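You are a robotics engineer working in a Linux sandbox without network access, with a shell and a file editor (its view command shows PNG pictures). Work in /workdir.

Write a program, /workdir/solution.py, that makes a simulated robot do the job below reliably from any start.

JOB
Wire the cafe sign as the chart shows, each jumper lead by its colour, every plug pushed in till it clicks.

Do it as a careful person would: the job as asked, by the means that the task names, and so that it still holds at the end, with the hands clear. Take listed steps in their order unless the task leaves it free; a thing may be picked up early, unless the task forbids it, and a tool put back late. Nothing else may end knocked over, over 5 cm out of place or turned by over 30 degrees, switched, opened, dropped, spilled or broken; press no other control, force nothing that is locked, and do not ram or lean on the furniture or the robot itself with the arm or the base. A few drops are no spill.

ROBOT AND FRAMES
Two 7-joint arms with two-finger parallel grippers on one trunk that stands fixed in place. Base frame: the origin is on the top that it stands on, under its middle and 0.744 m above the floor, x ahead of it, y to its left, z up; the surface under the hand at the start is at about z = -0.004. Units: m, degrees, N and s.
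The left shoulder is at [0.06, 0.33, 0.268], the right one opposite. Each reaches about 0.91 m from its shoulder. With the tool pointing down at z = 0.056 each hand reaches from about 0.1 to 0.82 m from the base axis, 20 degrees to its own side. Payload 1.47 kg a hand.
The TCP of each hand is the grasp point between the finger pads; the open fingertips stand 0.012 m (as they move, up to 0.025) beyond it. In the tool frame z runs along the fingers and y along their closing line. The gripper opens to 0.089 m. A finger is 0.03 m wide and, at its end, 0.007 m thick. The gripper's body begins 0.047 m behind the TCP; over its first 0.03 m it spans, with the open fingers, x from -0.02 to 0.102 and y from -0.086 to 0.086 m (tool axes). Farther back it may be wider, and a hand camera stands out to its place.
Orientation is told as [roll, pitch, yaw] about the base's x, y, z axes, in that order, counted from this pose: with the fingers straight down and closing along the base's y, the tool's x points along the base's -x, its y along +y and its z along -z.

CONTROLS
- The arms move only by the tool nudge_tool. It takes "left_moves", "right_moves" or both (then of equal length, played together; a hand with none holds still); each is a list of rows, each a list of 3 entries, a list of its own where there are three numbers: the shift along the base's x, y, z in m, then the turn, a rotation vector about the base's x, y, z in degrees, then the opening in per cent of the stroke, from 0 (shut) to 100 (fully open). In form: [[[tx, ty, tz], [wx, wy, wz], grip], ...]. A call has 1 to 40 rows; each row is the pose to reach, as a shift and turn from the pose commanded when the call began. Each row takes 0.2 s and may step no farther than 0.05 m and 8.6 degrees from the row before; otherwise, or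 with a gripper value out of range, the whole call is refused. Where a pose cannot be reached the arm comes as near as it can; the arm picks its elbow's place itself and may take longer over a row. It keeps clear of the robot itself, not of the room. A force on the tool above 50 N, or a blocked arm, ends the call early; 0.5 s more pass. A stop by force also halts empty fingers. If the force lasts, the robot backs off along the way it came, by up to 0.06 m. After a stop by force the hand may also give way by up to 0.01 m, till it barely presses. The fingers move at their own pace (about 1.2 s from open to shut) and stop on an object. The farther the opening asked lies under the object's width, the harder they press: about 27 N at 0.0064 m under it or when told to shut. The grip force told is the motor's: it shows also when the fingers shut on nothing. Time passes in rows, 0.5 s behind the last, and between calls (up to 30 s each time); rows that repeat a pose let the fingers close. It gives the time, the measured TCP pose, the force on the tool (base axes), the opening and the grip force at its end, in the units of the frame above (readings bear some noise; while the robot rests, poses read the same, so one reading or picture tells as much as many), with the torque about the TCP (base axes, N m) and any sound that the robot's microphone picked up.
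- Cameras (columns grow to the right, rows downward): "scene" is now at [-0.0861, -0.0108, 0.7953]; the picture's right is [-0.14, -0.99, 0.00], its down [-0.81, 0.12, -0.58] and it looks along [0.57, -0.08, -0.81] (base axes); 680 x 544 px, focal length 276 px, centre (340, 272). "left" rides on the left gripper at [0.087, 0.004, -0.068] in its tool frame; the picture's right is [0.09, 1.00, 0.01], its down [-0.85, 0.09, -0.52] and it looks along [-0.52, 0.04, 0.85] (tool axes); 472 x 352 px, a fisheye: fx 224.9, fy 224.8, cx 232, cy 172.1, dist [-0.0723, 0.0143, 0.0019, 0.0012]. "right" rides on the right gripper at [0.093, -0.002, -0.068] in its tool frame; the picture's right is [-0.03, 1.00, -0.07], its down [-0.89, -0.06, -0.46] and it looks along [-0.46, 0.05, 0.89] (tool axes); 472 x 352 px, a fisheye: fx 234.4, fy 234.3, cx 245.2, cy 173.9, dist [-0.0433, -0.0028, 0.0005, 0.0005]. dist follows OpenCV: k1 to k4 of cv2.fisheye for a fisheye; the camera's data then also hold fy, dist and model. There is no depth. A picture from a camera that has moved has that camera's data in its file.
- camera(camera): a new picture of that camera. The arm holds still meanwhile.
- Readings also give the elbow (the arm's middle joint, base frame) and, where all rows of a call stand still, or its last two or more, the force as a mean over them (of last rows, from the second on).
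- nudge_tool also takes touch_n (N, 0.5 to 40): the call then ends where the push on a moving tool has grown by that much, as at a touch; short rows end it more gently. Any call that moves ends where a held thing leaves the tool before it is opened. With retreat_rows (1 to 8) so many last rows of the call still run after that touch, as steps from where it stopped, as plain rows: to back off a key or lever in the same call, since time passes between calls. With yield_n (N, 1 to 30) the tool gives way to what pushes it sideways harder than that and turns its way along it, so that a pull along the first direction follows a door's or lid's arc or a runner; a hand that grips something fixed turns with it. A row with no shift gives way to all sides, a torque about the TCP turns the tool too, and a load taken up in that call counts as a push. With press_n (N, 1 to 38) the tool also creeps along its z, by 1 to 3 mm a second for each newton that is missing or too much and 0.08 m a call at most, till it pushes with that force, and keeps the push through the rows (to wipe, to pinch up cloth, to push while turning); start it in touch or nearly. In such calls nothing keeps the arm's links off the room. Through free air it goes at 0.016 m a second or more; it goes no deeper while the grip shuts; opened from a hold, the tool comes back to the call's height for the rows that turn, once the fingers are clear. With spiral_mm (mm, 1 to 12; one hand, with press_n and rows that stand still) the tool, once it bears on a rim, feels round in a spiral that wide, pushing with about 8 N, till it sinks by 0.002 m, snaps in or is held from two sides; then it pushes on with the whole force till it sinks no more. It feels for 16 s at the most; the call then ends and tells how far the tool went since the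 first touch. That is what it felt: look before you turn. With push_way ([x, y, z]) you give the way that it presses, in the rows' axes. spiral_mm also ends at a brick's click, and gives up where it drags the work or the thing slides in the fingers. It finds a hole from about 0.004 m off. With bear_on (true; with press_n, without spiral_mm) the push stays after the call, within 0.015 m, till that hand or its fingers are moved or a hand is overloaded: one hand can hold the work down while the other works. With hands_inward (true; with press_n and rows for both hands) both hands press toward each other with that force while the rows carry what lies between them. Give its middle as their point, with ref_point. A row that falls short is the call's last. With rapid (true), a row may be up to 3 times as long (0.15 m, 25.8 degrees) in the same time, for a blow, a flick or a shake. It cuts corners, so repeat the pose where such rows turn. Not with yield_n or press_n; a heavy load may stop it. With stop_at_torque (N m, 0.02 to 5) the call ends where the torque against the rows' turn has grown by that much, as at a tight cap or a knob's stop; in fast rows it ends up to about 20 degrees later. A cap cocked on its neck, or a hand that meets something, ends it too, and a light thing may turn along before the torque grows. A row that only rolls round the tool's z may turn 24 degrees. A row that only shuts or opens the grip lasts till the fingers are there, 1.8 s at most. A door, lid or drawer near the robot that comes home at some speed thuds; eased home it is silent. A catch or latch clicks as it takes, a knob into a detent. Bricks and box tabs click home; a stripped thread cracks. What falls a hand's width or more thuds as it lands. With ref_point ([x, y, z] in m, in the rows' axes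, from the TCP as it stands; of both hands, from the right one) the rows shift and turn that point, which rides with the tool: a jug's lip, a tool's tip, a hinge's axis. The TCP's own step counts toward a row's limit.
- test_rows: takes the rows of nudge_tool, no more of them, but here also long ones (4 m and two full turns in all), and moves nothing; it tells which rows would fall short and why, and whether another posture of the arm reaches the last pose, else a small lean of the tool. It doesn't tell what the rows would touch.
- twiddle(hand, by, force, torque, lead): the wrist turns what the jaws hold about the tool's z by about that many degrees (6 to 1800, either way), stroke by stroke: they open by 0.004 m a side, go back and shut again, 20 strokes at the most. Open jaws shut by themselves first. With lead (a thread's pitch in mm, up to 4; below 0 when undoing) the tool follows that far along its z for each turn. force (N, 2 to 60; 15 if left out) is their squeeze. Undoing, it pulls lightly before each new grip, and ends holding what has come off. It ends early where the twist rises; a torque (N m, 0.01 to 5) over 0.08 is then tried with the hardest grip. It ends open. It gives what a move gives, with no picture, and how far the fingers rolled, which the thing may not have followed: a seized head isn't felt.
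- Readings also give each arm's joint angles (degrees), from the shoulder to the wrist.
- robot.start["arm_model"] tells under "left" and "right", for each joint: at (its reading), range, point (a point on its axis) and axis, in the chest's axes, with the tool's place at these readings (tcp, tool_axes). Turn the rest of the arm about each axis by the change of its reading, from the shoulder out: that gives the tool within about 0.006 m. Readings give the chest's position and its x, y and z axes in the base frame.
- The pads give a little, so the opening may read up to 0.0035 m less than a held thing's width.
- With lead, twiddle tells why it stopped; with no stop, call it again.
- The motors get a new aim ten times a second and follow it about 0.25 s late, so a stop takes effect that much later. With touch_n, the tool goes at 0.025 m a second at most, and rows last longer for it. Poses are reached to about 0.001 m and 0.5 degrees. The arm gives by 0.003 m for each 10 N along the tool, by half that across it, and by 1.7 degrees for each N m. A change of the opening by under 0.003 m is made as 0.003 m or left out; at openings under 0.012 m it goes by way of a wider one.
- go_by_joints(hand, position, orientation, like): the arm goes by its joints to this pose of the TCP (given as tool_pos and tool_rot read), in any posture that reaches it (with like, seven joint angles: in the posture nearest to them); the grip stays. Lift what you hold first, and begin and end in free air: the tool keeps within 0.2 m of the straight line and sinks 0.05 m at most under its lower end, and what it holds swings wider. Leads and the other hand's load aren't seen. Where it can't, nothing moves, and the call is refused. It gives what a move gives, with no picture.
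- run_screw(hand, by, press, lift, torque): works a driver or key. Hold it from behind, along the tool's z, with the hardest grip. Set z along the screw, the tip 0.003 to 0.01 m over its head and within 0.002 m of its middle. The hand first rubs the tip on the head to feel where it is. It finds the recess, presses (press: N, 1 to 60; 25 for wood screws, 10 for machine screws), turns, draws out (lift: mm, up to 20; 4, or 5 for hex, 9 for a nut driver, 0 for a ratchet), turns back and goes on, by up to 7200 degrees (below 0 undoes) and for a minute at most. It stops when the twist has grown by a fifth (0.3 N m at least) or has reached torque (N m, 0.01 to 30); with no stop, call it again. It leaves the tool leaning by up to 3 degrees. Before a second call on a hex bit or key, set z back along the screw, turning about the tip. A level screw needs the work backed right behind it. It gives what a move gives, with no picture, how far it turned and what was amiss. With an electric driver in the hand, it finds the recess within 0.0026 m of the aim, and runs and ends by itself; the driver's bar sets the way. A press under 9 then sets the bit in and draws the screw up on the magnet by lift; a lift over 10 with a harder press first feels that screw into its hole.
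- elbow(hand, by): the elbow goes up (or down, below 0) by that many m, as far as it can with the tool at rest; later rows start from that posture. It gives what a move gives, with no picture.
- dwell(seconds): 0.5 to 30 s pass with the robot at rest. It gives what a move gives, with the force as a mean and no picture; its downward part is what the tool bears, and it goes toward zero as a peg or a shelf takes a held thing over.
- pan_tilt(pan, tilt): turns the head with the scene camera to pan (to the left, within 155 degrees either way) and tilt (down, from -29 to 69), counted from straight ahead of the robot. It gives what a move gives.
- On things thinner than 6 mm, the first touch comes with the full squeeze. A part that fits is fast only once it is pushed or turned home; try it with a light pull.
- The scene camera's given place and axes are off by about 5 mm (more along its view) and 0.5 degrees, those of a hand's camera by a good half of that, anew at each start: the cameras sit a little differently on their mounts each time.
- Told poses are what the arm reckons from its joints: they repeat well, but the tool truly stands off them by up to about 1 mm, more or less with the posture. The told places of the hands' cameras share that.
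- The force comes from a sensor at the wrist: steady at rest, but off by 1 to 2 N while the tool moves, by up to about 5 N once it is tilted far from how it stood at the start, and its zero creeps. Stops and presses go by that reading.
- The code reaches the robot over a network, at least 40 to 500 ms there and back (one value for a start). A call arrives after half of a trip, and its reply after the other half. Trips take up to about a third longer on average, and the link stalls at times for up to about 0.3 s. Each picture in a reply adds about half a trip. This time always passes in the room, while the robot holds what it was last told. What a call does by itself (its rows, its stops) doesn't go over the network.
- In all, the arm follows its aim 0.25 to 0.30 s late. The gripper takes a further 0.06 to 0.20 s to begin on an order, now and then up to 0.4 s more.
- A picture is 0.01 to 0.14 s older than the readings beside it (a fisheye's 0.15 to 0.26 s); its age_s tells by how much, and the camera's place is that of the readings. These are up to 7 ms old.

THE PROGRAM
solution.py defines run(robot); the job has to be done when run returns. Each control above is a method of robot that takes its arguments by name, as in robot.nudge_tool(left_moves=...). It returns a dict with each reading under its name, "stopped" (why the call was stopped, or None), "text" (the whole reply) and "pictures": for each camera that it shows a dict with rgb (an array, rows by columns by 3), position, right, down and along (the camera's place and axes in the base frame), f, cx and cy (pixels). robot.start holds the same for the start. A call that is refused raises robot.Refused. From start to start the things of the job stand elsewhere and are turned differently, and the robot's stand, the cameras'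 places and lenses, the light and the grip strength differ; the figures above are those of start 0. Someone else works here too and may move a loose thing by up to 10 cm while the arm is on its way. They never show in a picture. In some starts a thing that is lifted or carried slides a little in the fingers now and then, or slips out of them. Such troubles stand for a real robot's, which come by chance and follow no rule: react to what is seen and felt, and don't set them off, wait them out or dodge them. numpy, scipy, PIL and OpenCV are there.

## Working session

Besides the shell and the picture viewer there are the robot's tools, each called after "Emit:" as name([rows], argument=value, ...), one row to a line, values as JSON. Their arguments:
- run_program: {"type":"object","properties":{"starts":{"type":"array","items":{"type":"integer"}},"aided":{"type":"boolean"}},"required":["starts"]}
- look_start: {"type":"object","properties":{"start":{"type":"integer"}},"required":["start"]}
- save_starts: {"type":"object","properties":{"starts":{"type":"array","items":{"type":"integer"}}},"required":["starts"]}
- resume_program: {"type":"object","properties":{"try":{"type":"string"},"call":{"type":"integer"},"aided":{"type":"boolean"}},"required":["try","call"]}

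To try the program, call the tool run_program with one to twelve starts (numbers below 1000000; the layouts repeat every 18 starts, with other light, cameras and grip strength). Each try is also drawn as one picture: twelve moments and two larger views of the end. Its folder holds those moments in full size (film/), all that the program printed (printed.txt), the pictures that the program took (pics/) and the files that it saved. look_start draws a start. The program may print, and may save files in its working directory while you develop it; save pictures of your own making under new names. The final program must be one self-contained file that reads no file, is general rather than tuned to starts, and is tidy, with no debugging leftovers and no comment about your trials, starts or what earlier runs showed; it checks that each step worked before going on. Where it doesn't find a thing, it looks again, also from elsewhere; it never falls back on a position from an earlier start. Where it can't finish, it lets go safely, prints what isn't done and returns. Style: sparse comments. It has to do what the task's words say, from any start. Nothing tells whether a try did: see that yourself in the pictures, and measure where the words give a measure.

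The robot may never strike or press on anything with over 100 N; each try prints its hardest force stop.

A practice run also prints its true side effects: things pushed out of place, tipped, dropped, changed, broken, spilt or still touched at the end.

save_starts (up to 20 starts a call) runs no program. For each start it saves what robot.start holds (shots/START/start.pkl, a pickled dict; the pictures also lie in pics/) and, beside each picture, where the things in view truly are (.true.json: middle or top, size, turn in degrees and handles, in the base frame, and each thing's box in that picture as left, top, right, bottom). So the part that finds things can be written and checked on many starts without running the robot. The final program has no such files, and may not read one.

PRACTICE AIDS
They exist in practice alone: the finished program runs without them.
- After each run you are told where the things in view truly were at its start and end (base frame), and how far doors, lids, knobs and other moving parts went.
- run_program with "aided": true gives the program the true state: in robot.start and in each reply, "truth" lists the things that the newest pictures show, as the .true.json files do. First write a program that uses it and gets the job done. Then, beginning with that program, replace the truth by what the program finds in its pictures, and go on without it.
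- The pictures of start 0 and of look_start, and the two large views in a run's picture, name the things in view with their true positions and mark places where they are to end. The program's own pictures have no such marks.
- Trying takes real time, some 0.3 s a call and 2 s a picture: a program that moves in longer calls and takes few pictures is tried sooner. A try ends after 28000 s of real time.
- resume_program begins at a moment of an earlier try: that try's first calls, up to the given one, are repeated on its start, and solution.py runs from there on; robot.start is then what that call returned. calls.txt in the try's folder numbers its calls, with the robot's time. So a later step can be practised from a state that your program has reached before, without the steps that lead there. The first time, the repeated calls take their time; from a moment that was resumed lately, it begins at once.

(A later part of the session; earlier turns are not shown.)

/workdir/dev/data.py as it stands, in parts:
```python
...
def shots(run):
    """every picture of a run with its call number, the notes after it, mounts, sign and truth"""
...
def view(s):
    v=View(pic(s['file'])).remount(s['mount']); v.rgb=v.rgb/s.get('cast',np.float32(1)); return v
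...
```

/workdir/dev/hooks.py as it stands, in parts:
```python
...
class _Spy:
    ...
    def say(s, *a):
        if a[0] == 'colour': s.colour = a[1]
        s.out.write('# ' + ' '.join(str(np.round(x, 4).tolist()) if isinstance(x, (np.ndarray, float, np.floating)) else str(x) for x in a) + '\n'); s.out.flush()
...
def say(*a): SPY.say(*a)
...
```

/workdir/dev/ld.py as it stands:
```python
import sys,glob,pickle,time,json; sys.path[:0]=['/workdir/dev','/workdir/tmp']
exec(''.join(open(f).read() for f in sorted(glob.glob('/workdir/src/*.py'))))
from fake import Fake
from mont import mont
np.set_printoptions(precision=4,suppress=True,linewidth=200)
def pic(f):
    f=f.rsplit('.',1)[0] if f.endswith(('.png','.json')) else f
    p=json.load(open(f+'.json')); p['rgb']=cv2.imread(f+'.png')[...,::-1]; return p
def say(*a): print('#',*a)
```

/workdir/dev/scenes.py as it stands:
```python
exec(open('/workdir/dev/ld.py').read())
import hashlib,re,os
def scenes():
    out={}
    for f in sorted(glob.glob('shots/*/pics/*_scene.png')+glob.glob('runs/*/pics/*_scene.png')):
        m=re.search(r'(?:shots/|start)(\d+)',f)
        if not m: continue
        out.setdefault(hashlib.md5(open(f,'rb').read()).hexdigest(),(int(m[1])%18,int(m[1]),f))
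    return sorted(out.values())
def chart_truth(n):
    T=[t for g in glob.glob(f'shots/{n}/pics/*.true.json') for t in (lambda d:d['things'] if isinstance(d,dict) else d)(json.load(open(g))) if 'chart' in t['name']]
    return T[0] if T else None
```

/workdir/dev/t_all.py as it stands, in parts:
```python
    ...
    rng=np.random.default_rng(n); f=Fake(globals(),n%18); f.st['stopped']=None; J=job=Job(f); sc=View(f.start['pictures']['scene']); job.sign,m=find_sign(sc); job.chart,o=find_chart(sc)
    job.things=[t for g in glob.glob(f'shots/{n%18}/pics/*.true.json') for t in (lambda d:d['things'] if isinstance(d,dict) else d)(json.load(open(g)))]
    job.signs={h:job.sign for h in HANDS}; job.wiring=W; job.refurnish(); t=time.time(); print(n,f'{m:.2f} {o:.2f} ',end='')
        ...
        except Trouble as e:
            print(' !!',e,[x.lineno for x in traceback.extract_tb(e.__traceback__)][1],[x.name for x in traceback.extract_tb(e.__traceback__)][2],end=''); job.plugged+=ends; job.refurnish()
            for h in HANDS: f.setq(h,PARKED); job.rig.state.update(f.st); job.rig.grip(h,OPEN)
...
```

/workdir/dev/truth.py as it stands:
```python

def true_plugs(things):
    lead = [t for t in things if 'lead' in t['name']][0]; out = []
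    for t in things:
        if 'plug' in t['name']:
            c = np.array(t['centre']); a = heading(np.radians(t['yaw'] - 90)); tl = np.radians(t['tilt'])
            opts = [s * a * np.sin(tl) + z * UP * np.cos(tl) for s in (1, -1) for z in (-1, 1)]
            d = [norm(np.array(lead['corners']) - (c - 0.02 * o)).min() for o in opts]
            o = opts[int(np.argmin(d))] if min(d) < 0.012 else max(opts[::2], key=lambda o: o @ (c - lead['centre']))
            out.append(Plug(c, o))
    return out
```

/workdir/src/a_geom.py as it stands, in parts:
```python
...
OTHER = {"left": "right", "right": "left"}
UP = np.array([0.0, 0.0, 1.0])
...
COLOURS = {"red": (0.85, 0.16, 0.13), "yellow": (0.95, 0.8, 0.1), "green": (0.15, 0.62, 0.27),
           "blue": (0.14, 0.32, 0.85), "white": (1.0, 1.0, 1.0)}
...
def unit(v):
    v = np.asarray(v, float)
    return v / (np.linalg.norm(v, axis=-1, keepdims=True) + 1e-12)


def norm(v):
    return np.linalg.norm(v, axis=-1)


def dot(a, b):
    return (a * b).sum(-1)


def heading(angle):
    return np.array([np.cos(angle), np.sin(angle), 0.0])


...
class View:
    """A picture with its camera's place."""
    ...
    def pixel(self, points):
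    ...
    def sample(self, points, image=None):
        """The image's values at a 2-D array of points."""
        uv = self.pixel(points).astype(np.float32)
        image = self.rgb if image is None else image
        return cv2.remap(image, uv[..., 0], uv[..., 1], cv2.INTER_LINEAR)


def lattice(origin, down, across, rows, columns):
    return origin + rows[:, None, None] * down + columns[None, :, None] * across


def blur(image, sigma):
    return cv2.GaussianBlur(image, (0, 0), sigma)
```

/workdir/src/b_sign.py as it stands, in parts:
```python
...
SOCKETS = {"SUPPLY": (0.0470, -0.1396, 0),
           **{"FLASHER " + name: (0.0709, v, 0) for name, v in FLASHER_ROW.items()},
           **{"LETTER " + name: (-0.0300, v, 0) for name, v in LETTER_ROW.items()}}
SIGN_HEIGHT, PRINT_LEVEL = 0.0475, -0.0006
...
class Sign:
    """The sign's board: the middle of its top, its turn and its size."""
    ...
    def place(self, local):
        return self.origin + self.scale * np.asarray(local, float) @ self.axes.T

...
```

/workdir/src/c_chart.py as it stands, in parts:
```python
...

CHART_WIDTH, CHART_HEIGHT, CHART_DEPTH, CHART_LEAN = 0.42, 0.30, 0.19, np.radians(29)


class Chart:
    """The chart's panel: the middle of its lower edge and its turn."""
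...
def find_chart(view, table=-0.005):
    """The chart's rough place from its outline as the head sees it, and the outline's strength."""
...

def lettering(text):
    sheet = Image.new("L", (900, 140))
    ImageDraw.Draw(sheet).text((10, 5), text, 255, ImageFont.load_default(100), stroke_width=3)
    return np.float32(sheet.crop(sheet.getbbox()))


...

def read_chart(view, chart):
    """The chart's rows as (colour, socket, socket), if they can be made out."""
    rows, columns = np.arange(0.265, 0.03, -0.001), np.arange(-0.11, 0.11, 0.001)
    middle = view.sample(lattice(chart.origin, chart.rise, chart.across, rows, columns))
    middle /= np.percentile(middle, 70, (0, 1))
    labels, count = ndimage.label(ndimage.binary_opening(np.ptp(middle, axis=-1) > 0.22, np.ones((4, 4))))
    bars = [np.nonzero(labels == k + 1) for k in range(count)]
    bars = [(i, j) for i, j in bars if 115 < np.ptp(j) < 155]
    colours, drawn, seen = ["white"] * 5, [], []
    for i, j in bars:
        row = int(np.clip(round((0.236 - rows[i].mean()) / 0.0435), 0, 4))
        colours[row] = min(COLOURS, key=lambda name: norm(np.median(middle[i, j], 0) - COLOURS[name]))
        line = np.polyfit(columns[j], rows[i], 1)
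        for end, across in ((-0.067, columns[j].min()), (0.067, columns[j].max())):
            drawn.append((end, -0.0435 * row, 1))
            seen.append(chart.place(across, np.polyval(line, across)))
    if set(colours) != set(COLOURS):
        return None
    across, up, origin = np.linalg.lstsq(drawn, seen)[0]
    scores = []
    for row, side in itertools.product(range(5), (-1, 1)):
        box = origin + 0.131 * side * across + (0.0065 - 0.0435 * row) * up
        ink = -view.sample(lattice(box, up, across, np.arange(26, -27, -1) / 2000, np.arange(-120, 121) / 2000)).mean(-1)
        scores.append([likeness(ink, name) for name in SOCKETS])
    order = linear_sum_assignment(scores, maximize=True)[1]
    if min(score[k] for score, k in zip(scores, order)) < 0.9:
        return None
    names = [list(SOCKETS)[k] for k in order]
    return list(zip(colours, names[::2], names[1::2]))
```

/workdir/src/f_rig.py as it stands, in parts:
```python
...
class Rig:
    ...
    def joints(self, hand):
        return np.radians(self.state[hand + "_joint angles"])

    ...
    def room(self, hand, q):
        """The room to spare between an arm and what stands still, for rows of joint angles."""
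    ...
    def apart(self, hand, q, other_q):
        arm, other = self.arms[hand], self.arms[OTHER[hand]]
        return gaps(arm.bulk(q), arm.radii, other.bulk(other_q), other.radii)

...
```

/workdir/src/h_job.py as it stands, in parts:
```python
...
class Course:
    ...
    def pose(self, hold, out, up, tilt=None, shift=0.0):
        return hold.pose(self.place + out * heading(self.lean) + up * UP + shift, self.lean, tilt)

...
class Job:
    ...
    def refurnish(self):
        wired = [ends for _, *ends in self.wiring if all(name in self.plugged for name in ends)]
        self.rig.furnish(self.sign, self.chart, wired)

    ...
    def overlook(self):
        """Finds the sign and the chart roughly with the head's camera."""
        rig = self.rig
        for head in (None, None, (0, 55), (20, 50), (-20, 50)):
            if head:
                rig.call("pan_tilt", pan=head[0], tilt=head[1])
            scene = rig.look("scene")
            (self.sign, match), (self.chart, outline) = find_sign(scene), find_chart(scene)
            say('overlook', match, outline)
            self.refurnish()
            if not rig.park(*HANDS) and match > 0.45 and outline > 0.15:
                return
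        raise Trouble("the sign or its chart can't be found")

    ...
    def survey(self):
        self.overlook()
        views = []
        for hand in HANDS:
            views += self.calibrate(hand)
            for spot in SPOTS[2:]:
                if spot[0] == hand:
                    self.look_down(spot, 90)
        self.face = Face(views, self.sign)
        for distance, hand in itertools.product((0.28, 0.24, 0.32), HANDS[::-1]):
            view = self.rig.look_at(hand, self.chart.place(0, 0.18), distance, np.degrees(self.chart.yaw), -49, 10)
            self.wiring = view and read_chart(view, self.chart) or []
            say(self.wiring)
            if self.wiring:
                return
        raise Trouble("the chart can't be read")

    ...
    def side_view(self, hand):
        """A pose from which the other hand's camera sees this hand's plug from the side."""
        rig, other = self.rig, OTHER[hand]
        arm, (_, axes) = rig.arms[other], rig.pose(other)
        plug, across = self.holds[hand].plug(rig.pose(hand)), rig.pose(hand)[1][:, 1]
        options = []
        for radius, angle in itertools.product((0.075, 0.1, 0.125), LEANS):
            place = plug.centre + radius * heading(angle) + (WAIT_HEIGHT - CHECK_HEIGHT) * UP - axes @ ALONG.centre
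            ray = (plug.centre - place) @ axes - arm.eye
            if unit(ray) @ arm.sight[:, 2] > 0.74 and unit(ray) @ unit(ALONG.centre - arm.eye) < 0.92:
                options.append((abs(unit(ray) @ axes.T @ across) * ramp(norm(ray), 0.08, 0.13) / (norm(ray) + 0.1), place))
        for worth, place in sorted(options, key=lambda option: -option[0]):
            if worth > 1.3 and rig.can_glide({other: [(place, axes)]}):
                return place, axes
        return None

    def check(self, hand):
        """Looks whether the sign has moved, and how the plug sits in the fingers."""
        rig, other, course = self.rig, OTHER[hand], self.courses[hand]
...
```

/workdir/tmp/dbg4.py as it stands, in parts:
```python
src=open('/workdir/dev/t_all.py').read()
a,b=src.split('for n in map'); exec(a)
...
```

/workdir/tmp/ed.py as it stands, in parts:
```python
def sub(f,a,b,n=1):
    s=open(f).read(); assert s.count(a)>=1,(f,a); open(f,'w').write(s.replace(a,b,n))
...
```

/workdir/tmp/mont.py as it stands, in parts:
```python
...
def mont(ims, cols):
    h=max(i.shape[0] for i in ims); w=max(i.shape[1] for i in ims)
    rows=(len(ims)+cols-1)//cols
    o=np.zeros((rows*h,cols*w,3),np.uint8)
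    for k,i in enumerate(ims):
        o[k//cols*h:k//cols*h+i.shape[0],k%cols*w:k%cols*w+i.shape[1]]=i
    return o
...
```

```bash
cd /workdir && cp -r src old/src_c6 && cat > tmp/x.py <<'E'
exec(open('/workdir/dev/scenes.py').read())
def find_chart2(view, table=-0.005, sigma=1.5, cl=0.05):
    logs = np.log(blur(view.rgb, sigma) + 15)
    tint = logs - logs.mean(-1, keepdims=True)
    spots = lattice(table * UP, heading(0), heading(np.pi / 2), np.arange(0.19, 0.38, 0.004), np.arange(-0.18, 0.18, 0.004))
    wood = np.median(view.sample(spots * (1, 4, 1), tint), (0, 1))
    light, odd = logs.min(-1), 2 * norm(tint - wood)
    spots = spots.reshape(-1, 3)
    along = np.linspace(0.04, 0.96, 16)[:, None]
    out=[]
    for yaw in np.radians(np.arange(-30, 30.1, 1.0)):
        shape = Chart([0, 0, 0], yaw)
        top, foot = shape.place(0, CHART_HEIGHT), -CHART_DEPTH * shape.ahead
        half = shape.across * CHART_WIDTH / 2
        sc = []
        for image, corners in ((light, [-half, half, top + half, top - half, -half]), (odd, [top - half, -half, half, top + half]),
                               (odd, [foot / 3 + half, foot + half, foot - half, foot / 3 - half])):
            slopes = [cv2.Sobel(image, cv2.CV_32F, *order) / 8 for order in ((1, 0), (0, 1))]
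            for a, b in zip(corners, corners[1:]):
                way = unit(view.pixel(spots + b) - view.pixel(spots + a))
                g = view.sample(spots[:, None] + a + along * (b - a), np.dstack(slopes))
                sc.append(np.clip(g[...,0] * way[:, 1:] - g[...,1] * way[:, :1], -cl, cl).mean(1)/cl)
        out.append(np.column_stack([spots[:,:2],np.full(len(spots),yaw),np.array(sc).T]))
    return np.vstack(out)
S=scenes()
seen={}
for L,n,f in S: seen.setdefault(n,[]).append(f)
F=[(n,f) for n,fs in seen.items() for f in {fs[0],fs[-1]}]
R={}
for n,f in F[int(sys.argv[1])::2]:
    o=find_chart2(View(pic(f))); s=o[:,3:].mean(1); k=s.argmax(); far=(norm(o[:,:2]-o[k,:2])>0.03)|(abs(o[:,2]-o[k,2])>0.1); j=np.where(far,s,-1).argmax()
    print(n%18,n,f"{o[k,0]*1000:.0f},{o[k,1]*1000:.0f},{np.degrees(o[k,2]):.0f}:{s[k]*100:.0f}  next {o[j,0]*1000:.0f},{o[j,1]*1000:.0f},{np.degrees(o[j,2]):.0f}:{s[j]*100:.0f}",''.join(str(int(np.clip(x*10,0,9))) for x in o[k,3:]),flush=True)
E
(python3 tmp/x.py 0 > tmp/o0 & python3 tmp/x.py 1 > tmp/o1; wait); cat tmp/o0 tmp/o1 | sort -n -k1,1 -k2,2
```

```text
0 0 274,-4,0:88  next 274,28,3:62 8929989989
0 0 274,-4,0:88  next 274,28,3:62 8929989989
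0 5400 270,-4,0:80  next 270,-36,-2:54 9808999979
0 5400 270,-8,1:80  next 270,-40,-2:52 9909999839
0 18000 270,4,1:89  next 270,-28,-2:60 9909999989
1 1 298,-28,4:84  next 298,4,6:58 8979387889
1 3007 306,-28,4:78  next 310,-60,2:52 7909599999
1 3007 306,-28,4:78  next 310,-60,2:52 7909599999
1 5401 306,-24,4:82  next 302,8,6:55 9919499889
1 5401 306,-24,4:82  next 302,8,6:55 9919499889
1 18001 294,-24,4:80  next 298,-56,2:58 9999499772
2 2 286,40,-1:92  next 286,8,-3:58 9969989979
2 2 286,40,-1:92  next 286,8,-3:58 9969989979
2 5402 278,36,-1:86  next 278,4,-4:55 9989956969
2 5402 278,36,-1:87  next 278,4,-4:56 8999956969
2 18002 290,44,-1:83  next 290,12,-3:55 9909979969
3 3 298,-20,4:87  next 302,-60,1:59 8919989989
3 5403 310,-32,4:70  next 310,-72,1:55 9909999418
3 5403 310,-32,4:71  next 310,-72,1:54 9909999528
3 18003 298,-24,3:83  next 302,-60,1:58 9909999989
4 4 286,8,-12:83  next 274,-20,-15:51 9909999989
4 4 286,8,-12:85  next 274,-20,-15:53 8909999989
4 5404 286,16,-12:78  next 278,-16,-15:45 9709988868
4 5404 286,16,-12:85  next 278,-16,-15:48 9939988979
4 18004 294,8,-13:83  next 302,40,-11:47 9909999989
5 5 282,-36,-3:86  next 286,0,-1:60 9919999879
5 5 282,-36,-3:86  next 286,0,-1:60 9919999879
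5 2003 290,-36,-4:56  next 294,-4,-3:45 9949655022
5 2003 290,-36,-4:56  next 294,-4,-3:45 9949655022
5 5405 282,-28,-4:69  next 278,-60,-6:65 9979997049
5 5405 282,-36,-5:91  next 282,-4,-2:62 9969798979
5 18005 282,-36,-4:84  next 286,-4,-2:54 9909898879
6 6 270,16,5:86  next 274,-16,3:54 9909999989
6 6 270,16,5:87  next 274,-16,3:54 9909999989
6 5406 270,32,5:85  next 274,0,2:59 5987979989
6 5406 270,32,5:85  next 274,0,2:59 5987979989
6 18006 278,20,5:61  next 334,20,2:41 3765867644
7 7 270,-40,0:88  next 270,-8,3:57 9949978989
7 5407 270,-40,0:83  next 270,-8,3:49 8908999989
7 5407 270,-40,0:83  next 270,-8,3:49 8908999989
7 18007 274,-40,-1:64  next 270,-8,2:52 9909998008
8 8 282,32,10:55  next 270,72,13:44 9909299029
8 5408 282,28,9:74  next 278,60,12:50 9909189879
8 5408 282,32,10:76  next 278,64,12:48 9909289979
8 7208 282,20,10:48  next 274,52,13:41 9959178410
8 7208 282,20,10:48  next 274,52,13:41 9959178410
8 18008 274,32,9:73  next 270,64,12:49 9958158778
9 9 302,56,10:75  next 298,88,11:48 9968037999
9 9 302,56,10:76  next 298,88,11:49 9978036999
9 4005 302,56,10:66  next 310,12,7:43 9909059799
9 4005 302,56,10:69  next 306,24,7:45 9909059999
9 5409 294,52,10:75  next 302,20,8:52 9999059975
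9 5409 294,52,10:75  next 302,20,8:52 9999059975
9 18009 290,64,10:82  next 286,96,11:54 9998068998
10 10 286,-4,2:87  next 290,-36,0:56 8989489979
10 10 286,-4,2:87  next 290,-36,0:56 8989489979
10 5410 278,-4,2:86  next 278,28,4:52 7899497989
10 5410 278,0,2:87  next 282,-32,0:53 6999499979
10 18010 298,-16,2:34  next 294,20,5:31 4909063220
11 11 270,8,8:93  next 278,-24,6:57 9979999988
11 5411 266,0,8:77  next 262,32,11:59 9938778379
11 5411 266,0,8:77  next 262,32,11:59 9938778379
11 18011 266,8,7:89  next 262,40,11:59 9948889989
12 12 274,-24,3:77  next 270,8,6:52 9909989569
12 5412 266,-16,3:94  next 266,16,6:58 9969999989
12 5412 266,-16,3:94  next 266,16,6:58 9969999989
12 7212 266,-16,4:91  next 270,-48,1:56 9929999989
12 7212 266,-16,4:91  next 270,-48,1:56 9929999989
12 18012 270,-16,3:97  next 274,-48,0:59 9999999989
13 13 270,24,-3:89  next 270,-8,-6:56 7939999989
13 13 270,24,-3:89  next 270,-8,-6:56 7939999989
13 1003 278,24,-2:87  next 274,-8,-5:55 9909999989
13 1003 278,24,-2:88  next 274,-8,-5:54 9909999989
13 5413 258,20,-2:92  next 258,-12,-5:58 8959999989
13 5413 258,20,-2:93  next 258,-12,-5:60 8969999989
13 18013 266,20,-2:83  next 262,-12,-5:55 8909999989
14 14 270,-20,7:90  next 278,-52,5:63 5998899989
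14 14 274,-24,7:64  next 286,-108,6:48 9909797980
14 5414 282,-24,8:81  next 290,-60,5:56 9909999769
14 5414 282,-24,8:81  next 290,-60,5:56 9909999769
14 18014 282,-24,7:72  next 274,8,10:48 9909998547
15 15 254,-28,0:92  next 258,4,3:57 6998999989
15 15 254,-28,0:92  next 258,4,3:57 6998999989
15 5415 258,-28,0:95  next 258,4,3:56 9989998989
15 5415 258,-28,0:95  next 258,4,3:58 9989999989
15 18015 270,-24,0:85  next 266,8,4:47 7918998989
16 16 274,-40,-5:89  next 278,-8,-3:59 9979689889
16 16 274,-40,-5:91  next 278,-8,-3:59 9979689989
16 5416 278,-48,-5:64  next 282,-12,-2:45 7939599760
16 5416 278,-48,-5:64  next 282,-12,-2:45 7939599760
16 18016 290,-44,-5:78  next 290,-12,-3:50 9909697879
17 17 266,-4,2:98  next 266,28,4:65 9999999989
17 17 266,-4,2:98  next 266,28,4:65 9999999989
17 5417 266,-8,2:77  next 266,24,5:56 9909999549
17 5417 266,-8,2:78  next 266,24,5:55 9909999748
17 18017 274,-8,2:89  next 274,24,5:61 9919999989
```

```bash
cd /workdir && cat > tmp/y.py <<'E'
exec(open('/workdir/tmp/x.py').read().split('S=scenes')[0])
ims=[]
for f in ['shots/18010/pics/000_scene.png','runs/027_start7208/pics/000_scene.png',glob.glob('runs/*start2003/pics/000_scene.png')[0]]:
    v=View(pic(f)); o=find_chart2(v); k=o[:,3:].mean(1).argmax(); c=Chart((*o[k,:2],-0.005),o[k,2])
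    logs = np.log(blur(v.rgb, 1.5) + 15); tint = logs - logs.mean(-1, keepdims=True)
    spots = lattice(0 * UP, heading(0), heading(np.pi / 2), np.arange(0.19, 0.38, 0.004), np.arange(-0.18, 0.18, 0.004))
    wood = np.median(v.sample(spots * (1, 4, 1), tint), (0, 1)); odd=2*norm(tint-wood); print(wood)
    for im in (cv2.imread(f),np.uint8(np.dstack([np.clip(odd*300,0,255)]*3))):
        im=cv2.resize(im,None,fx=2,fy=2)
        P=[c.place(a*CHART_WIDTH/2,u*CHART_HEIGHT) for a,u in((-1,0),(1,0),(1,1),(-1,1))]; Q=[c.place(a*CHART_WIDTH/2,0)-u*CHART_DEPTH*c.ahead for a,u in((-1,0),(1,0),(1,1),(-1,1))]
        cv2.polylines(im,[np.int32(v.pixel(P)*2),np.int32(v.pixel(Q)*2)],True,(0,255,0),1); x,y=np.int32(v.pixel(c.origin)*2)
        ims.append(im[y-100:y+230,x-350:x+350])
cv2.imwrite('tmp/v.png',mont(ims,2))
E
python3 tmp/y.py
```

```text
[ 0.1297  0.0116 -0.1593]
[ 0.0836 -0.0003 -0.0925]
[ 0.0489  0.0405 -0.1009]
```

View /workdir/tmp/v.png

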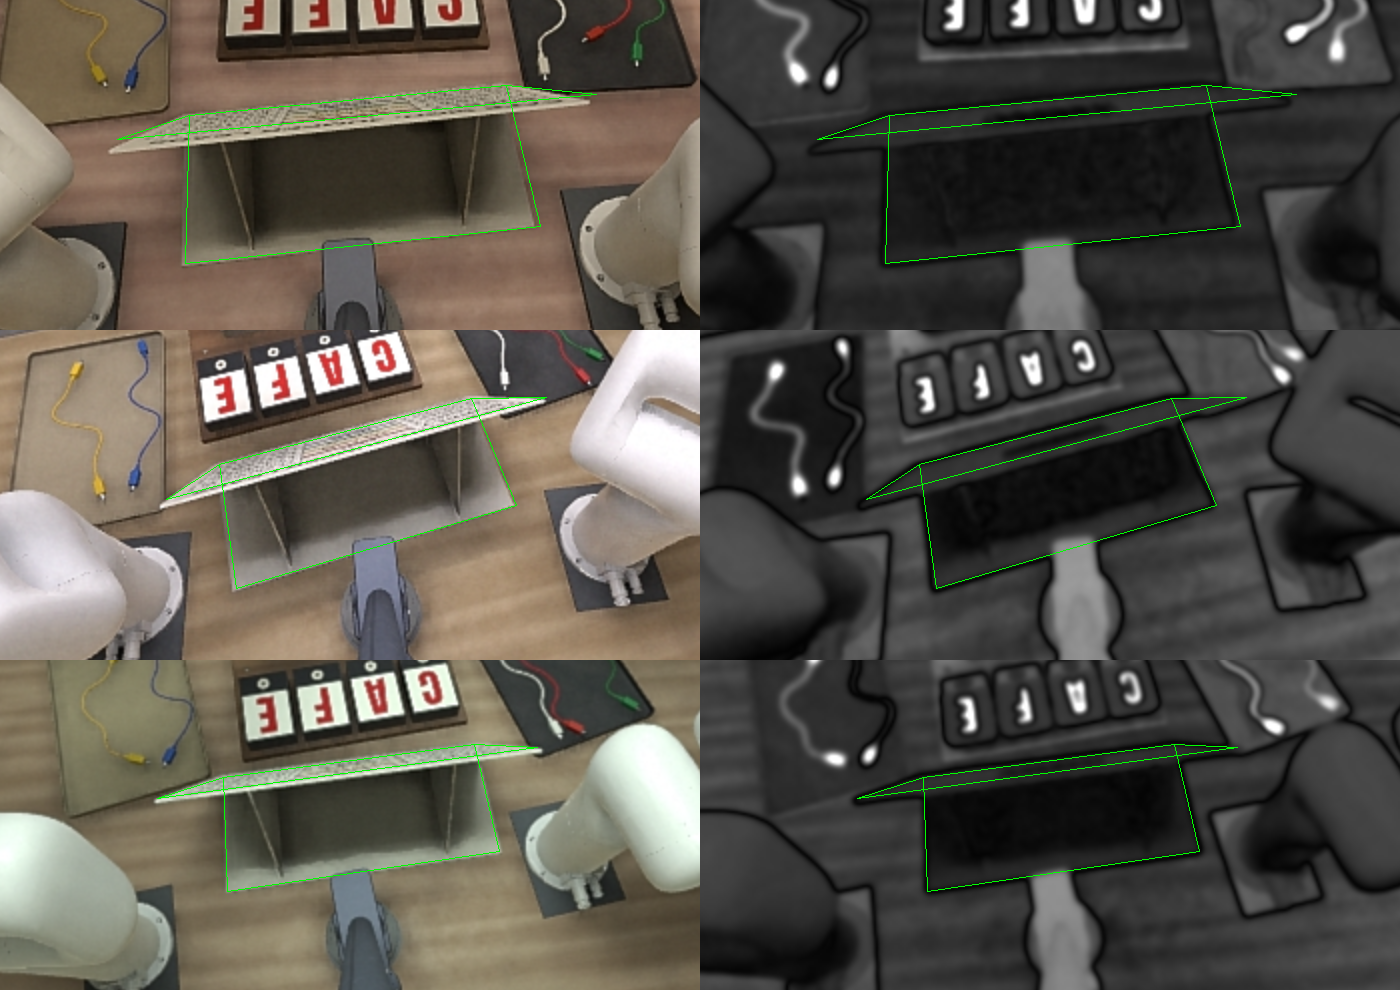

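```bash
cd /workdir && cat > tmp/y.py <<'E'
exec(open('/workdir/dev/scenes.py').read())
from scipy.optimize import minimize
init={}
for l in open('tmp/o0').read().split('\n')+open('tmp/o1').read().split('\n'):
    if l: w=l.split(); init[int(w[1])]=np.array(eval(w[2].split(':')[0]),float)
S=scenes(); seen={}
for L,n,f in S: seen[n]=f
out=[]
for n,f in seen.items():
    view=View(pic(f)); logs=np.log(blur(view.rgb,1.5)+15)
    G=[np.dstack([cv2.Sobel(im,cv2.CV_32F,*o)/8 for o in((1,0),(0,1))]) for im in (logs.min(-1),1.5*(logs[...,2]-logs[...,0]))]
    along=np.linspace(.04,.96,24)[:,None]
    def sc(p):
        x,y,yaw,z,back,dep=p; c=Chart((x/1e3,y/1e3,z/1e3),np.radians(yaw)); half=c.across*CHART_WIDTH/2; top=CHART_HEIGHT*c.rise-back/1e3*c.ahead; foot=-(CHART_DEPTH+dep/1e3)*c.ahead; s=0
        for g,corners in ((G[0],[-half, half, top + half, top - half, -half]),(G[1],[top - half, -half, half, top + half]),(G[1],[foot / 3 + half, foot + half, foot - half, foot / 3 - half])):
            for a,b in zip(corners,corners[1:]):
                w=unit(view.pixel(c.origin+b)-view.pixel(c.origin+a)); v=view.sample((c.origin+a+along*(b-a))[None],g)[0]; s+=np.tanh((v[:,0]*w[1]-v[:,1]*w[0])/0.12).mean()
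        return -s/10
    p0=np.r_[init[n],-5,5,0]; r=minimize(sc,p0,method='Nelder-Mead',options=dict(initial_simplex=p0+np.vstack([np.zeros(6),np.diag([3,3,.5,6,3,3])]),xatol=.2,fatol=1e-4))
    out.append(np.r_[r.x,-r.fun])
out=np.array(out); print(np.percentile(out[:,3:],[0,10,50,90,100],axis=0))
E
python3 tmp/y.py
```

```text
[[-7.1744  2.0276  1.7291  0.4498]
 [-0.0292  7.166   3.0597  0.5411]
 [ 8.2913  9.9735  4.7563  0.6305]
 [14.8694 11.9472  6.7021  0.737 ]
 [18.3035 15.63    7.5657  0.7637]]
```

```bash
cd /workdir && cat tmp/ed.py; python3 - <<'E'
import re
s=open('/workdir/src/c_chart.py').read()
a=s.index('def find_chart'); b=s.index('def lettering')
new='''def find_chart(view, table=-0.003):
    """The chart's rough place as the head sees it, paler and less brown than the table, and its outline's strength."""
    logs = np.log(blur(view.rgb, 1.7) + 15)
    paler, bluer = (np.dstack([cv2.Sobel(image, cv2.CV_32F, *order) / 8 for order in ((1, 0), (0, 1))])
                    for image in (logs.min(-1), 1.5 * (logs[..., 2] - logs[..., 0])))
    spots = np.array(list(itertools.product(np.arange(0.19, 0.38, 0.004), np.arange(-0.18, 0.18, 0.004), [table])))
    along = np.linspace(0.04, 0.96, 12)[:, None]
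    best = (-1.0, None)
    for yaw in np.radians(np.arange(-30, 30.1, 1.0)):
        shape = Chart([0, 0, 0], yaw)
        top, foot = shape.place(0, CHART_HEIGHT) - 0.008 * shape.ahead, -CHART_DEPTH * shape.ahead
        half = shape.across * CHART_WIDTH / 2
        panel = [top - half, -half, half, top + half]
        edges = [(a, b, (paler, bluer)) for a, b in zip(panel, panel[1:])] + [(top + half, top - half, (paler,))]
        plate = [foot / 3 + half, foot + half, foot - half, foot / 3 - half]
        edges += [(a, b, (bluer,)) for a, b in zip(plate, plate[1:])]
        scores = []
        for a, b, slopes in edges:
            inward = unit(view.pixel(spots + b) - view.pixel(spots + a))[:, None, ::-1] * (1, -1)
            seen = view.sample(spots[:, None] + a + along * (b - a), np.dstack(slopes))
            scores += [np.tanh(dot(slope, inward) / 0.05).mean(1) for slope in np.dsplit(seen, len(slopes))]
        score = np.mean(scores, 0)
        if score.max() > best[0]:
            best = (score.max(), Chart(spots[score.argmax()], yaw))
    return best[1], best[0]


'''
s=s[:a]+new+s[b:]
s=s.replace("0.42, 0.30, 0.19, np","0.42, 0.30, 0.194, np")
open('/workdir/src/c_chart.py','w').write(s)
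E
cat > tmp/x.py <<'E'
exec(open('/workdir/dev/scenes.py').read())
S=scenes(); seen={}
for L,n,f in S: seen.setdefault(n,[]).append(f)
for l in range(int(sys.argv[1]),18,2):
    t=chart_truth(l) or chart_truth(18000+l); s=''
    if t: y=np.radians(t['yaw']-90); o=t['centre']+0.0965*heading(y); s=f"TRUE {o[0]*1000:.0f},{o[1]*1000:.0f},{t['yaw']-90:.0f}"
    print(l,' '.join(f"{c.origin[0]*1000:.0f},{c.origin[1]*1000:.0f},{np.degrees(c.yaw):.0f}:{o*100:.0f}" for c,o in (find_chart(View(pic(f))) for n,fs in seen.items() if n%18==l for f in sorted({fs[0],fs[-1]}))),s,flush=True)
E
time (python3 tmp/x.py 0 > tmp/o2 & python3 tmp/x.py 1 > tmp/o3; wait); cat tmp/o2 tmp/o3 | sort -n
```

```text
def sub(f,a,b,n=1):
    s=open(f).read(); assert s.count(a)>=1,(f,a); open(f,'w').write(s.replace(a,b,n))
def swap(f,start,end,new):
    s=open(f).read(); i=s.index(start); j=s.index(end,i+1) if end else len(s); open(f,'w').write(s[:i]+new+s[j:])
0 278,0,1:93 278,0,1:92 274,0,1:75 270,-8,1:77 274,4,1:89 TRUE 266,4,1
1 302,-28,4:79 310,-28,4:83 310,-28,4:83 310,-28,3:84 310,-28,3:83 298,-24,4:85 
2 290,40,-1:90 290,40,-1:90 282,36,-1:82 286,36,-1:83 294,44,-1:81 TRUE 286,36,-1
3 302,-24,3:90 310,-32,4:76 310,-32,4:77 302,-24,3:85 
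4 286,4,-12:85 286,4,-12:85 290,16,-12:73 290,16,-12:75 294,4,-13:89 TRUE 286,7,-12
5 286,-36,-4:87 286,-36,-4:87 294,-36,-4:77 294,-36,-4:78 286,-32,-4:91 286,-32,-4:92 286,-36,-4:84 TRUE 286,-38,-4
6 274,16,5:92 274,16,5:92 278,28,4:81 278,28,4:81 286,20,5:71 
7 274,-40,0:84 274,-40,0:87 274,-40,0:86 274,-32,0:66 
8 286,32,10:86 286,28,9:77 286,28,9:77 286,28,10:82 286,28,10:82 278,36,10:76 
9 306,60,10:73 306,60,10:74 306,52,9:74 306,52,9:74 298,56,10:84 298,56,10:84 298,64,10:80 TRUE 298,53,9
10 290,-4,2:85 286,4,2:80 286,0,2:81 286,-4,2:81 298,-8,2:69 
11 274,12,9:92 270,8,9:77 270,8,9:76 270,12,8:93 
12 278,-24,3:74 270,-16,3:83 270,-16,3:83 270,-16,4:87 270,-16,4:86 278,-16,3:91 TRUE 269,-17,3
13 274,20,-3:93 274,20,-3:93 278,20,-2:91 278,20,-2:90 262,16,-3:90 262,16,-3:91 266,16,-3:78 
14 278,-20,7:90 278,-20,7:89 286,-24,8:81 286,-24,8:80 282,-20,7:78 
15 262,-32,0:92 262,-32,0:91 262,-28,0:89 262,-28,0:88 270,-24,0:81 
16 278,-40,-5:80 278,-40,-5:80 282,-48,-5:84 282,-48,-5:84 290,-44,-5:78 TRUE 279,-42,-5
17 274,-4,2:90 270,-4,2:90 270,-8,2:78 270,-8,2:78 278,-8,2:92 
real	2m6.154s
user	4m8.770s
sys	0m0.587s
```

```bash
cd /workdir && sed -i 's/outline > 0.15/outline > 0.5/' src/h_job.py && cat dev/all.sh && python3 - <<'E'
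s=open('/workdir/dev/t_all.py').read()
s=s.replace("    job.things=","    if n>=18: job.chart=Chart(job.chart.origin+(rng.uniform(.005,.018),rng.uniform(-.015,.015),rng.uniform(0,.008)),job.chart.yaw+rng.normal(0,.015)); job.sign=Sign(job.sign.origin+rng.uniform(-.008,.008,3),job.sign.yaw,rng.uniform(.97,1.04))\n    job.things=",1)
open('/workdir/dev/t_all.py','w').write(s)
E
export OMP_NUM_THREADS=1 OPENBLAS_NUM_THREADS=1; time (python3 dev/t_all.py $(seq 18 2 35) > tmp/o0 & python3 dev/t_all.py $(seq 19 2 35) > tmp/o1; wait); cat tmp/o0 tmp/o1 | sort -n | sed 's/ t[-0-9./]*//g'
```

```text
#!/bin/bash
export OMP_NUM_THREADS=1 OPENBLAS_NUM_THREADS=1; o=${1:-0}
python3 dev/t_all.py $(seq $o $((o+8))) > tmp/o1 2>&1 & python3 dev/t_all.py $(seq $((o+9)) $((o+17))) > tmp/o2 2>&1; wait; cat tmp/o1 tmp/o2 | sed 's/, /,/g'
18 0.84 0.93 ++++++ ++++++ + | r FN[90, -150]1 g58 | l F1[90, -180]2 g44 | r F2[75, 165]3 g40 | l F3[75, 150]3 g41 | r F4[60, 150]4 g37 18s
19 0.84 0.79 ++++++ ++++++ + | r FN[120, -60]1 g68 | l F1[60, -135]3 g89 | r F2[60, 150]4 g33 | l F3[60, 135]3 g34 | r F4[60, 135]4 g25 22s
20 0.87 0.90 ++++++ ++++++ + | r FN[75, -135]1 g75 | l F1[75, -135]2 g87 | r F2[60, 135]4 g25 | l F3[60, 135]3 g34 | r F4[45, 135]6 g33 21s
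21 0.86 0.90 ++++++ ++++++ + | r FN[105, -105]1 g70 | l F1[60, -135]3 g89 | r F2[60, 150]4 g35 | l F3[60, 150]3 g44 | r F4[60, 150]4 g44 18s
22 0.85 0.85 ++++++ ++++++ + | r FN[105, -75]1 g69 | l F1[75, -165]2 g75 | r F2[60, 135]4 g21 | l F3[60, 135]3 g34 | r F4[45, 135]5 g35 24s
23 0.77 0.87 ++++++ ++++++ + | r FN[90, -60]1 g62 | l F1[75, -150]3 g85 | r F2[60, 135]5 g21 | l F3[45, 120]4 g33 | r !! no wayohe sockets 1698 plan 38s
24 0.85 0.92 ++++++ ++++++ + | r FN[60, -135]1 g70 | l F1[75, -135]2 g87 | r F2[60, 150]3 g44 | l F3[60, 150]3 g44 | r F4[45, 165]3 g59 18s
25 0.79 0.84 ++++++ ++++++ + | r FN[75, -75]1 g70 | l F1[75, -135]2 g88 | r F2[60, 135]4 g22 | l F3[60, 135]3 g34 | r F4[45, 150]3 g49 19s
26 0.84 0.86 ++++++ ++++++ + | r FN[60, -135]1 g69 | l F1[60, -135]2 g89 | r F2[75, 150]4 g31 | l F3[75, 150]3 g33 | r F4[60, 165]3 g55 17s
27 0.88 0.73 ++++++ ++++++ + | r FN[75, -60]1 g65 noside | l F1[90, -120]2 g87 | r F2[45, 135]5 g34 | l F3[60, 135]4 g35 | r F4[60, 150]6 g37 27s
28 0.89 0.85 ++++++ ++++++ + | r FN[120, -150]1 g39 | l F1[90, -150]2 g75 | r F2[60, 150]3 g33 | l F3[60, 150]2 g44 | r F4[60, 150]3 g38 19s
29 0.89 0.92 ++++++ ++++++ + | r FN[75, -60]1 g66 | l F1[75, -135]2 g88 | r F2[45, 135]5 g30 | l F3[60, 135]3 g33 | r F4[45, 135]4 g34 24s
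30 0.78 0.74 ++++++ ++++++ + | r FN[90, -150]1 g55 | l F1[75, -150]2 g85 | r F2[75, 150]3 g35 | l F3[75, 150]3 g34 | r F4[60, 150]3 g41 20s
31 0.72 0.93 ++++++ ++++++ + | r FN[105, -75]1 g68 | l F1[60, -135]2 g89 | r F2[60, 135]4 g26 | l F3[60, 135]3 g32 | r F4[45, 150]5 g48 21s
32 0.87 0.90 ++++++ ++++++ + | r FN[90, -60]1 g69 | l F1[75, -165]2 g75 | r F2[75, 165]3 g44 | l F3[60, 150]3 g44 | r F4[60, 150]3 g44 16s
33 0.80 0.92 ++++++ ++++++ + | r FN[90, -75]1 g71 | l F1[90, -180]2 g44 | r F2[75, 150]3 g26 | l F3[60, 150]3 g44 | r F4[60, 150]4 g43 17s
34 0.88 0.80 ++++++ ++++++ + | r FN[90, -75]1 g67 | l F1[75, 120]4 g23 !!he right arm finds no free way 1700ravel | r F2[60, 135]4 g22 | l F3[60, 135]3 g34 | r F4[60, 150]4 g36 32s
35 0.80 0.90 ++++++ ++++++ + | r FN[105, -150]1 g50 | l F1[75, -135]2 g87 | r F2[60, 150]3 g32 | l F3[60, 150]2 g44 | r F4[60, 150]3 g44 17s
real	3m50.012s
user	7m14.549s
sys	0m1.784s
```

```bash
cd /workdir && python3 - <<'E'
import sys; sys.path.insert(0,'tmp')
from ed import *
f='src/c_chart.py'
sub(f,'''def read_chart(view, chart):
    """The chart's rows as (colour, socket, socket), if they can be made out."""''','''def read_chart(view, chart, table):
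    """The chart's rows as (colour, socket, socket), if they can be made out, and its place as their print shows it."""''')
sub(f,'''    if set(colours) != set(COLOURS):
        return None''','''    if set(colours) != set(COLOURS):
        return [], chart''')
sub(f,'''< 0.9:
        return None
    names = [list(SOCKETS)[k] for k in order]
    return list(zip(colours, names[::2], names[1::2]))''','''< 0.9:
        return [], chart
    names = [list(SOCKETS)[k] for k in order]
    eye, ray = view.eye - FIRST_ROW * chart.rise, origin - view.eye
    return list(zip(colours, names[::2], names[1::2])), Chart(eye + ray * (table - eye[2]) / ray[2], chart.yaw)''')
sub(f,'(0.236 - rows[i].mean()) / 0.0435','(FIRST_ROW - rows[i].mean()) / ROW_PITCH')
sub(f,'-0.0435 * row, 1','-ROW_PITCH * row, 1')
sub(f,'(0.0065 - 0.0435 * row)','(0.0065 - ROW_PITCH * row)')
sub(f,'np.radians(29)\n','np.radians(29)\nFIRST_ROW, ROW_PITCH = 0.236, 0.0435\n')
f='src/h_job.py'
sub(f,'''            self.wiring = view and read_chart(view, self.chart) or []
            say(self.wiring)
            if self.wiring:
                return
''','''            if view:
                self.wiring, self.chart = read_chart(view, self.chart, self.rig.table)
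                say(self.wiring, self.chart.origin)
            if self.wiring:
                return self.refurnish()
''')
E
cat > tmp/y.py <<'E'
exec(open('/workdir/dev/data.py').read())
TR={0:(0.17,0.002,91),2:(0.19,0.038,89),4:(0.192,0.027,78),5:(0.19,-0.031,86),9:(0.203,0.038,99),12:(0.173,-0.022,93),16:(0.183,-0.034,85),15:(0.161,-0.034,90)}
for run in sorted(glob.glob('runs/02[347]_*')):
    n=int(run.split('start')[1]); S=shots(run)
    sc=[s for s in S if s['hand']=='scene'][-1]; c,o=find_chart(view(sc))
    for s in [s for s in S if any(x.startswith('[') for x in s['notes'])][-3:]:
        sg=s['sign']; w,c2=read_chart(view(s),c,sg.origin[2]-SIGN_HEIGHT*sg.scale)
        t=TR.get(n%18); e=''
        if t: T=np.array([*t[:2],0])+0.0965*heading(np.radians(t[2]-90)); e=f"err {((c.origin-T)[:2]*1000).round(0)} -> {((c2.origin-T)[:2]*1000).round(1)}"
        print(n,n%18,s['hand'],len(w),c2.origin,e)
E
python3 tmp/y.py
```

```text
5403 3 right 5 [ 0.3047 -0.026  -0.0045] 
5404 4 right 5 [ 0.2923  0.0051 -0.0069] err [4. 9.] -> [ 5.9 -1.9]
5407 7 right 5 [ 0.2734 -0.0362 -0.0046] 
5413 13 right 5 [ 0.2696  0.0186 -0.006 ] 
5402 2 right 5 [ 0.2906  0.036  -0.0047] err [-0. -0.] -> [ 4.1 -0.3]
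5408 8 right 5 [ 0.283   0.0259 -0.0049] 
5410 10 right 5 [ 0.2913 -0.0072 -0.0094] 
5411 11 right 5 [ 0.2758  0.0138 -0.0105] 
5412 12 right 5 [ 0.2757 -0.0171 -0.0038] err [1. 1.] -> [ 6.3 -0.1]
5414 14 right 5 [ 0.2827 -0.0234 -0.0022] 
5400 0 right 5 [ 0.2702 -0.0024 -0.0045] err [  4. -12.] -> [ 3.7 -6.1]
5401 1 right 5 [ 0.3084 -0.0305 -0.0089] 
5405 5 right 5 [ 0.2917 -0.0376 -0.0018] err [-0.  6.] -> [5.4 0.1]
5406 6 right 5 [ 0.2781  0.0231 -0.004 ] 
5406 6 left 5 [ 0.2781  0.0249 -0.0048] 
5406 6 right 5 [ 0.2751  0.0225 -0.004 ] 
5409 9 right 5 [ 0.3036  0.0554 -0.0033] err [-0.  3.] -> [5.3 2.3]
5415 15 right 5 [ 0.265  -0.0345 -0.0096] err [5. 6.] -> [ 7.5 -0.5]
5416 16 right 5 [ 0.2877 -0.0448 -0.0062] err [ 3. -6.] -> [ 8.6 -2.4]
5417 17 right 5 [ 0.2748 -0.0067 -0.002 ] 
7208 8 right 5 [ 0.2825  0.0277 -0.0041] 
7212 12 right 5 [ 0.2749 -0.0151 -0.0036] err [1. 1.] -> [5.6 1.8]
```

```bash
cd /workdir && python3 - <<'E'
import sys; sys.path.insert(0,'tmp')
from ed import *
sub('src/c_chart.py','0.236, 0.0435','0.243, 0.0435')
sub('src/c_chart.py','np.arange(0.265, 0.03, -0.001)','np.arange(0.268, 0.035, -0.001)')
E
python3 tmp/y.py | grep -c ' 5 \['; python3 tmp/y.py | grep err
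cat > tmp/z.py <<'E'
src=open('/workdir/dev/t_all.py').read()
src=src.replace("            print(' !!',e,[x","            pickle.dump((job.rig.state,job.sign,job.chart,job.plugged),open('/dev/null','wb')) if 0 else None; dbg(job,e); print(' !!',e,[x")
def dbg(job,e):
    tb=e.__traceback__
    while tb.tb_next: tb=tb.tb_next
    L=tb.tb_frame.f_locals; rig=job.rig
    if 'goal' in L:
        h=L['hand']; print('\nGOAL',np.degrees(L['goal']).round(),'other',np.degrees(rig.joints(OTHER[h])).round(),rig.room(h,L['goal']),rig.apart(h,L['goal'],rig.joints(OTHER[h])),len(L['nodes']),L['_'],rig.arms[h].pose(L['goal']),rig.pose(OTHER[h]))
exec(src)
E
python3 tmp/z.py 34
```

```text
22
5404 4 right 5 [ 0.3038  0.0013 -0.0069] err [4. 9.] -> [17.4 -5.7]
5402 2 right 5 [ 0.3025  0.0343 -0.0047] err [-0. -0.] -> [16. -2.]
5412 12 right 5 [ 0.2879 -0.0173 -0.0038] err [1. 1.] -> [18.5 -0.3]
5400 0 right 5 [ 0.2824 -0.0039 -0.0045] err [  4. -12.] -> [15.9 -7.6]
5405 5 right 5 [ 0.3038 -0.0397 -0.0018] err [-0.  6.] -> [17.5 -2. ]
5409 9 right 5 [ 0.316   0.0558 -0.0033] err [-0.  3.] -> [17.7  2.7]
5415 15 right 5 [ 0.2772 -0.0351 -0.0096] err [5. 6.] -> [19.7 -1.1]
5416 16 right 5 [ 0.2999 -0.0471 -0.0062] err [ 3. -6.] -> [20.7 -4.7]
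7212 12 right 5 [ 0.2869 -0.0157 -0.0036] err [1. 1.] -> [17.6  1.3]
34 0.88 0.80 ++++++ ++++++ + | r FN[90, -75]1 g67 | l F1[75, 120]4 g23
GOAL [106.  32. -64.  91.  -9.  84. -74.] other [146. -68. -66.  86. -39.  81. 140.] [0.0282] [0.0445] 254 253 (array([[0.436 , 0.0168, 0.2808]]), array([[[-0.3939,  0.866 ,  0.3079],
        [ 0.6823,  0.5   , -0.5334],
        [-0.6159, -0.    , -0.7878]]])) (array([ 0.5095, -0.0039,  0.4201]), array([[ 0.1894,  0.9659, -0.1764],
       [ 0.7068, -0.2588, -0.6584],
       [-0.6816,  0.    , -0.7317]]))
 !! the right arm finds no free way 1703 travel | r F2[60, 135]4 g22 | l F3[60, 135]3 g34 | r F4[60, 150]4 g36 31s
```

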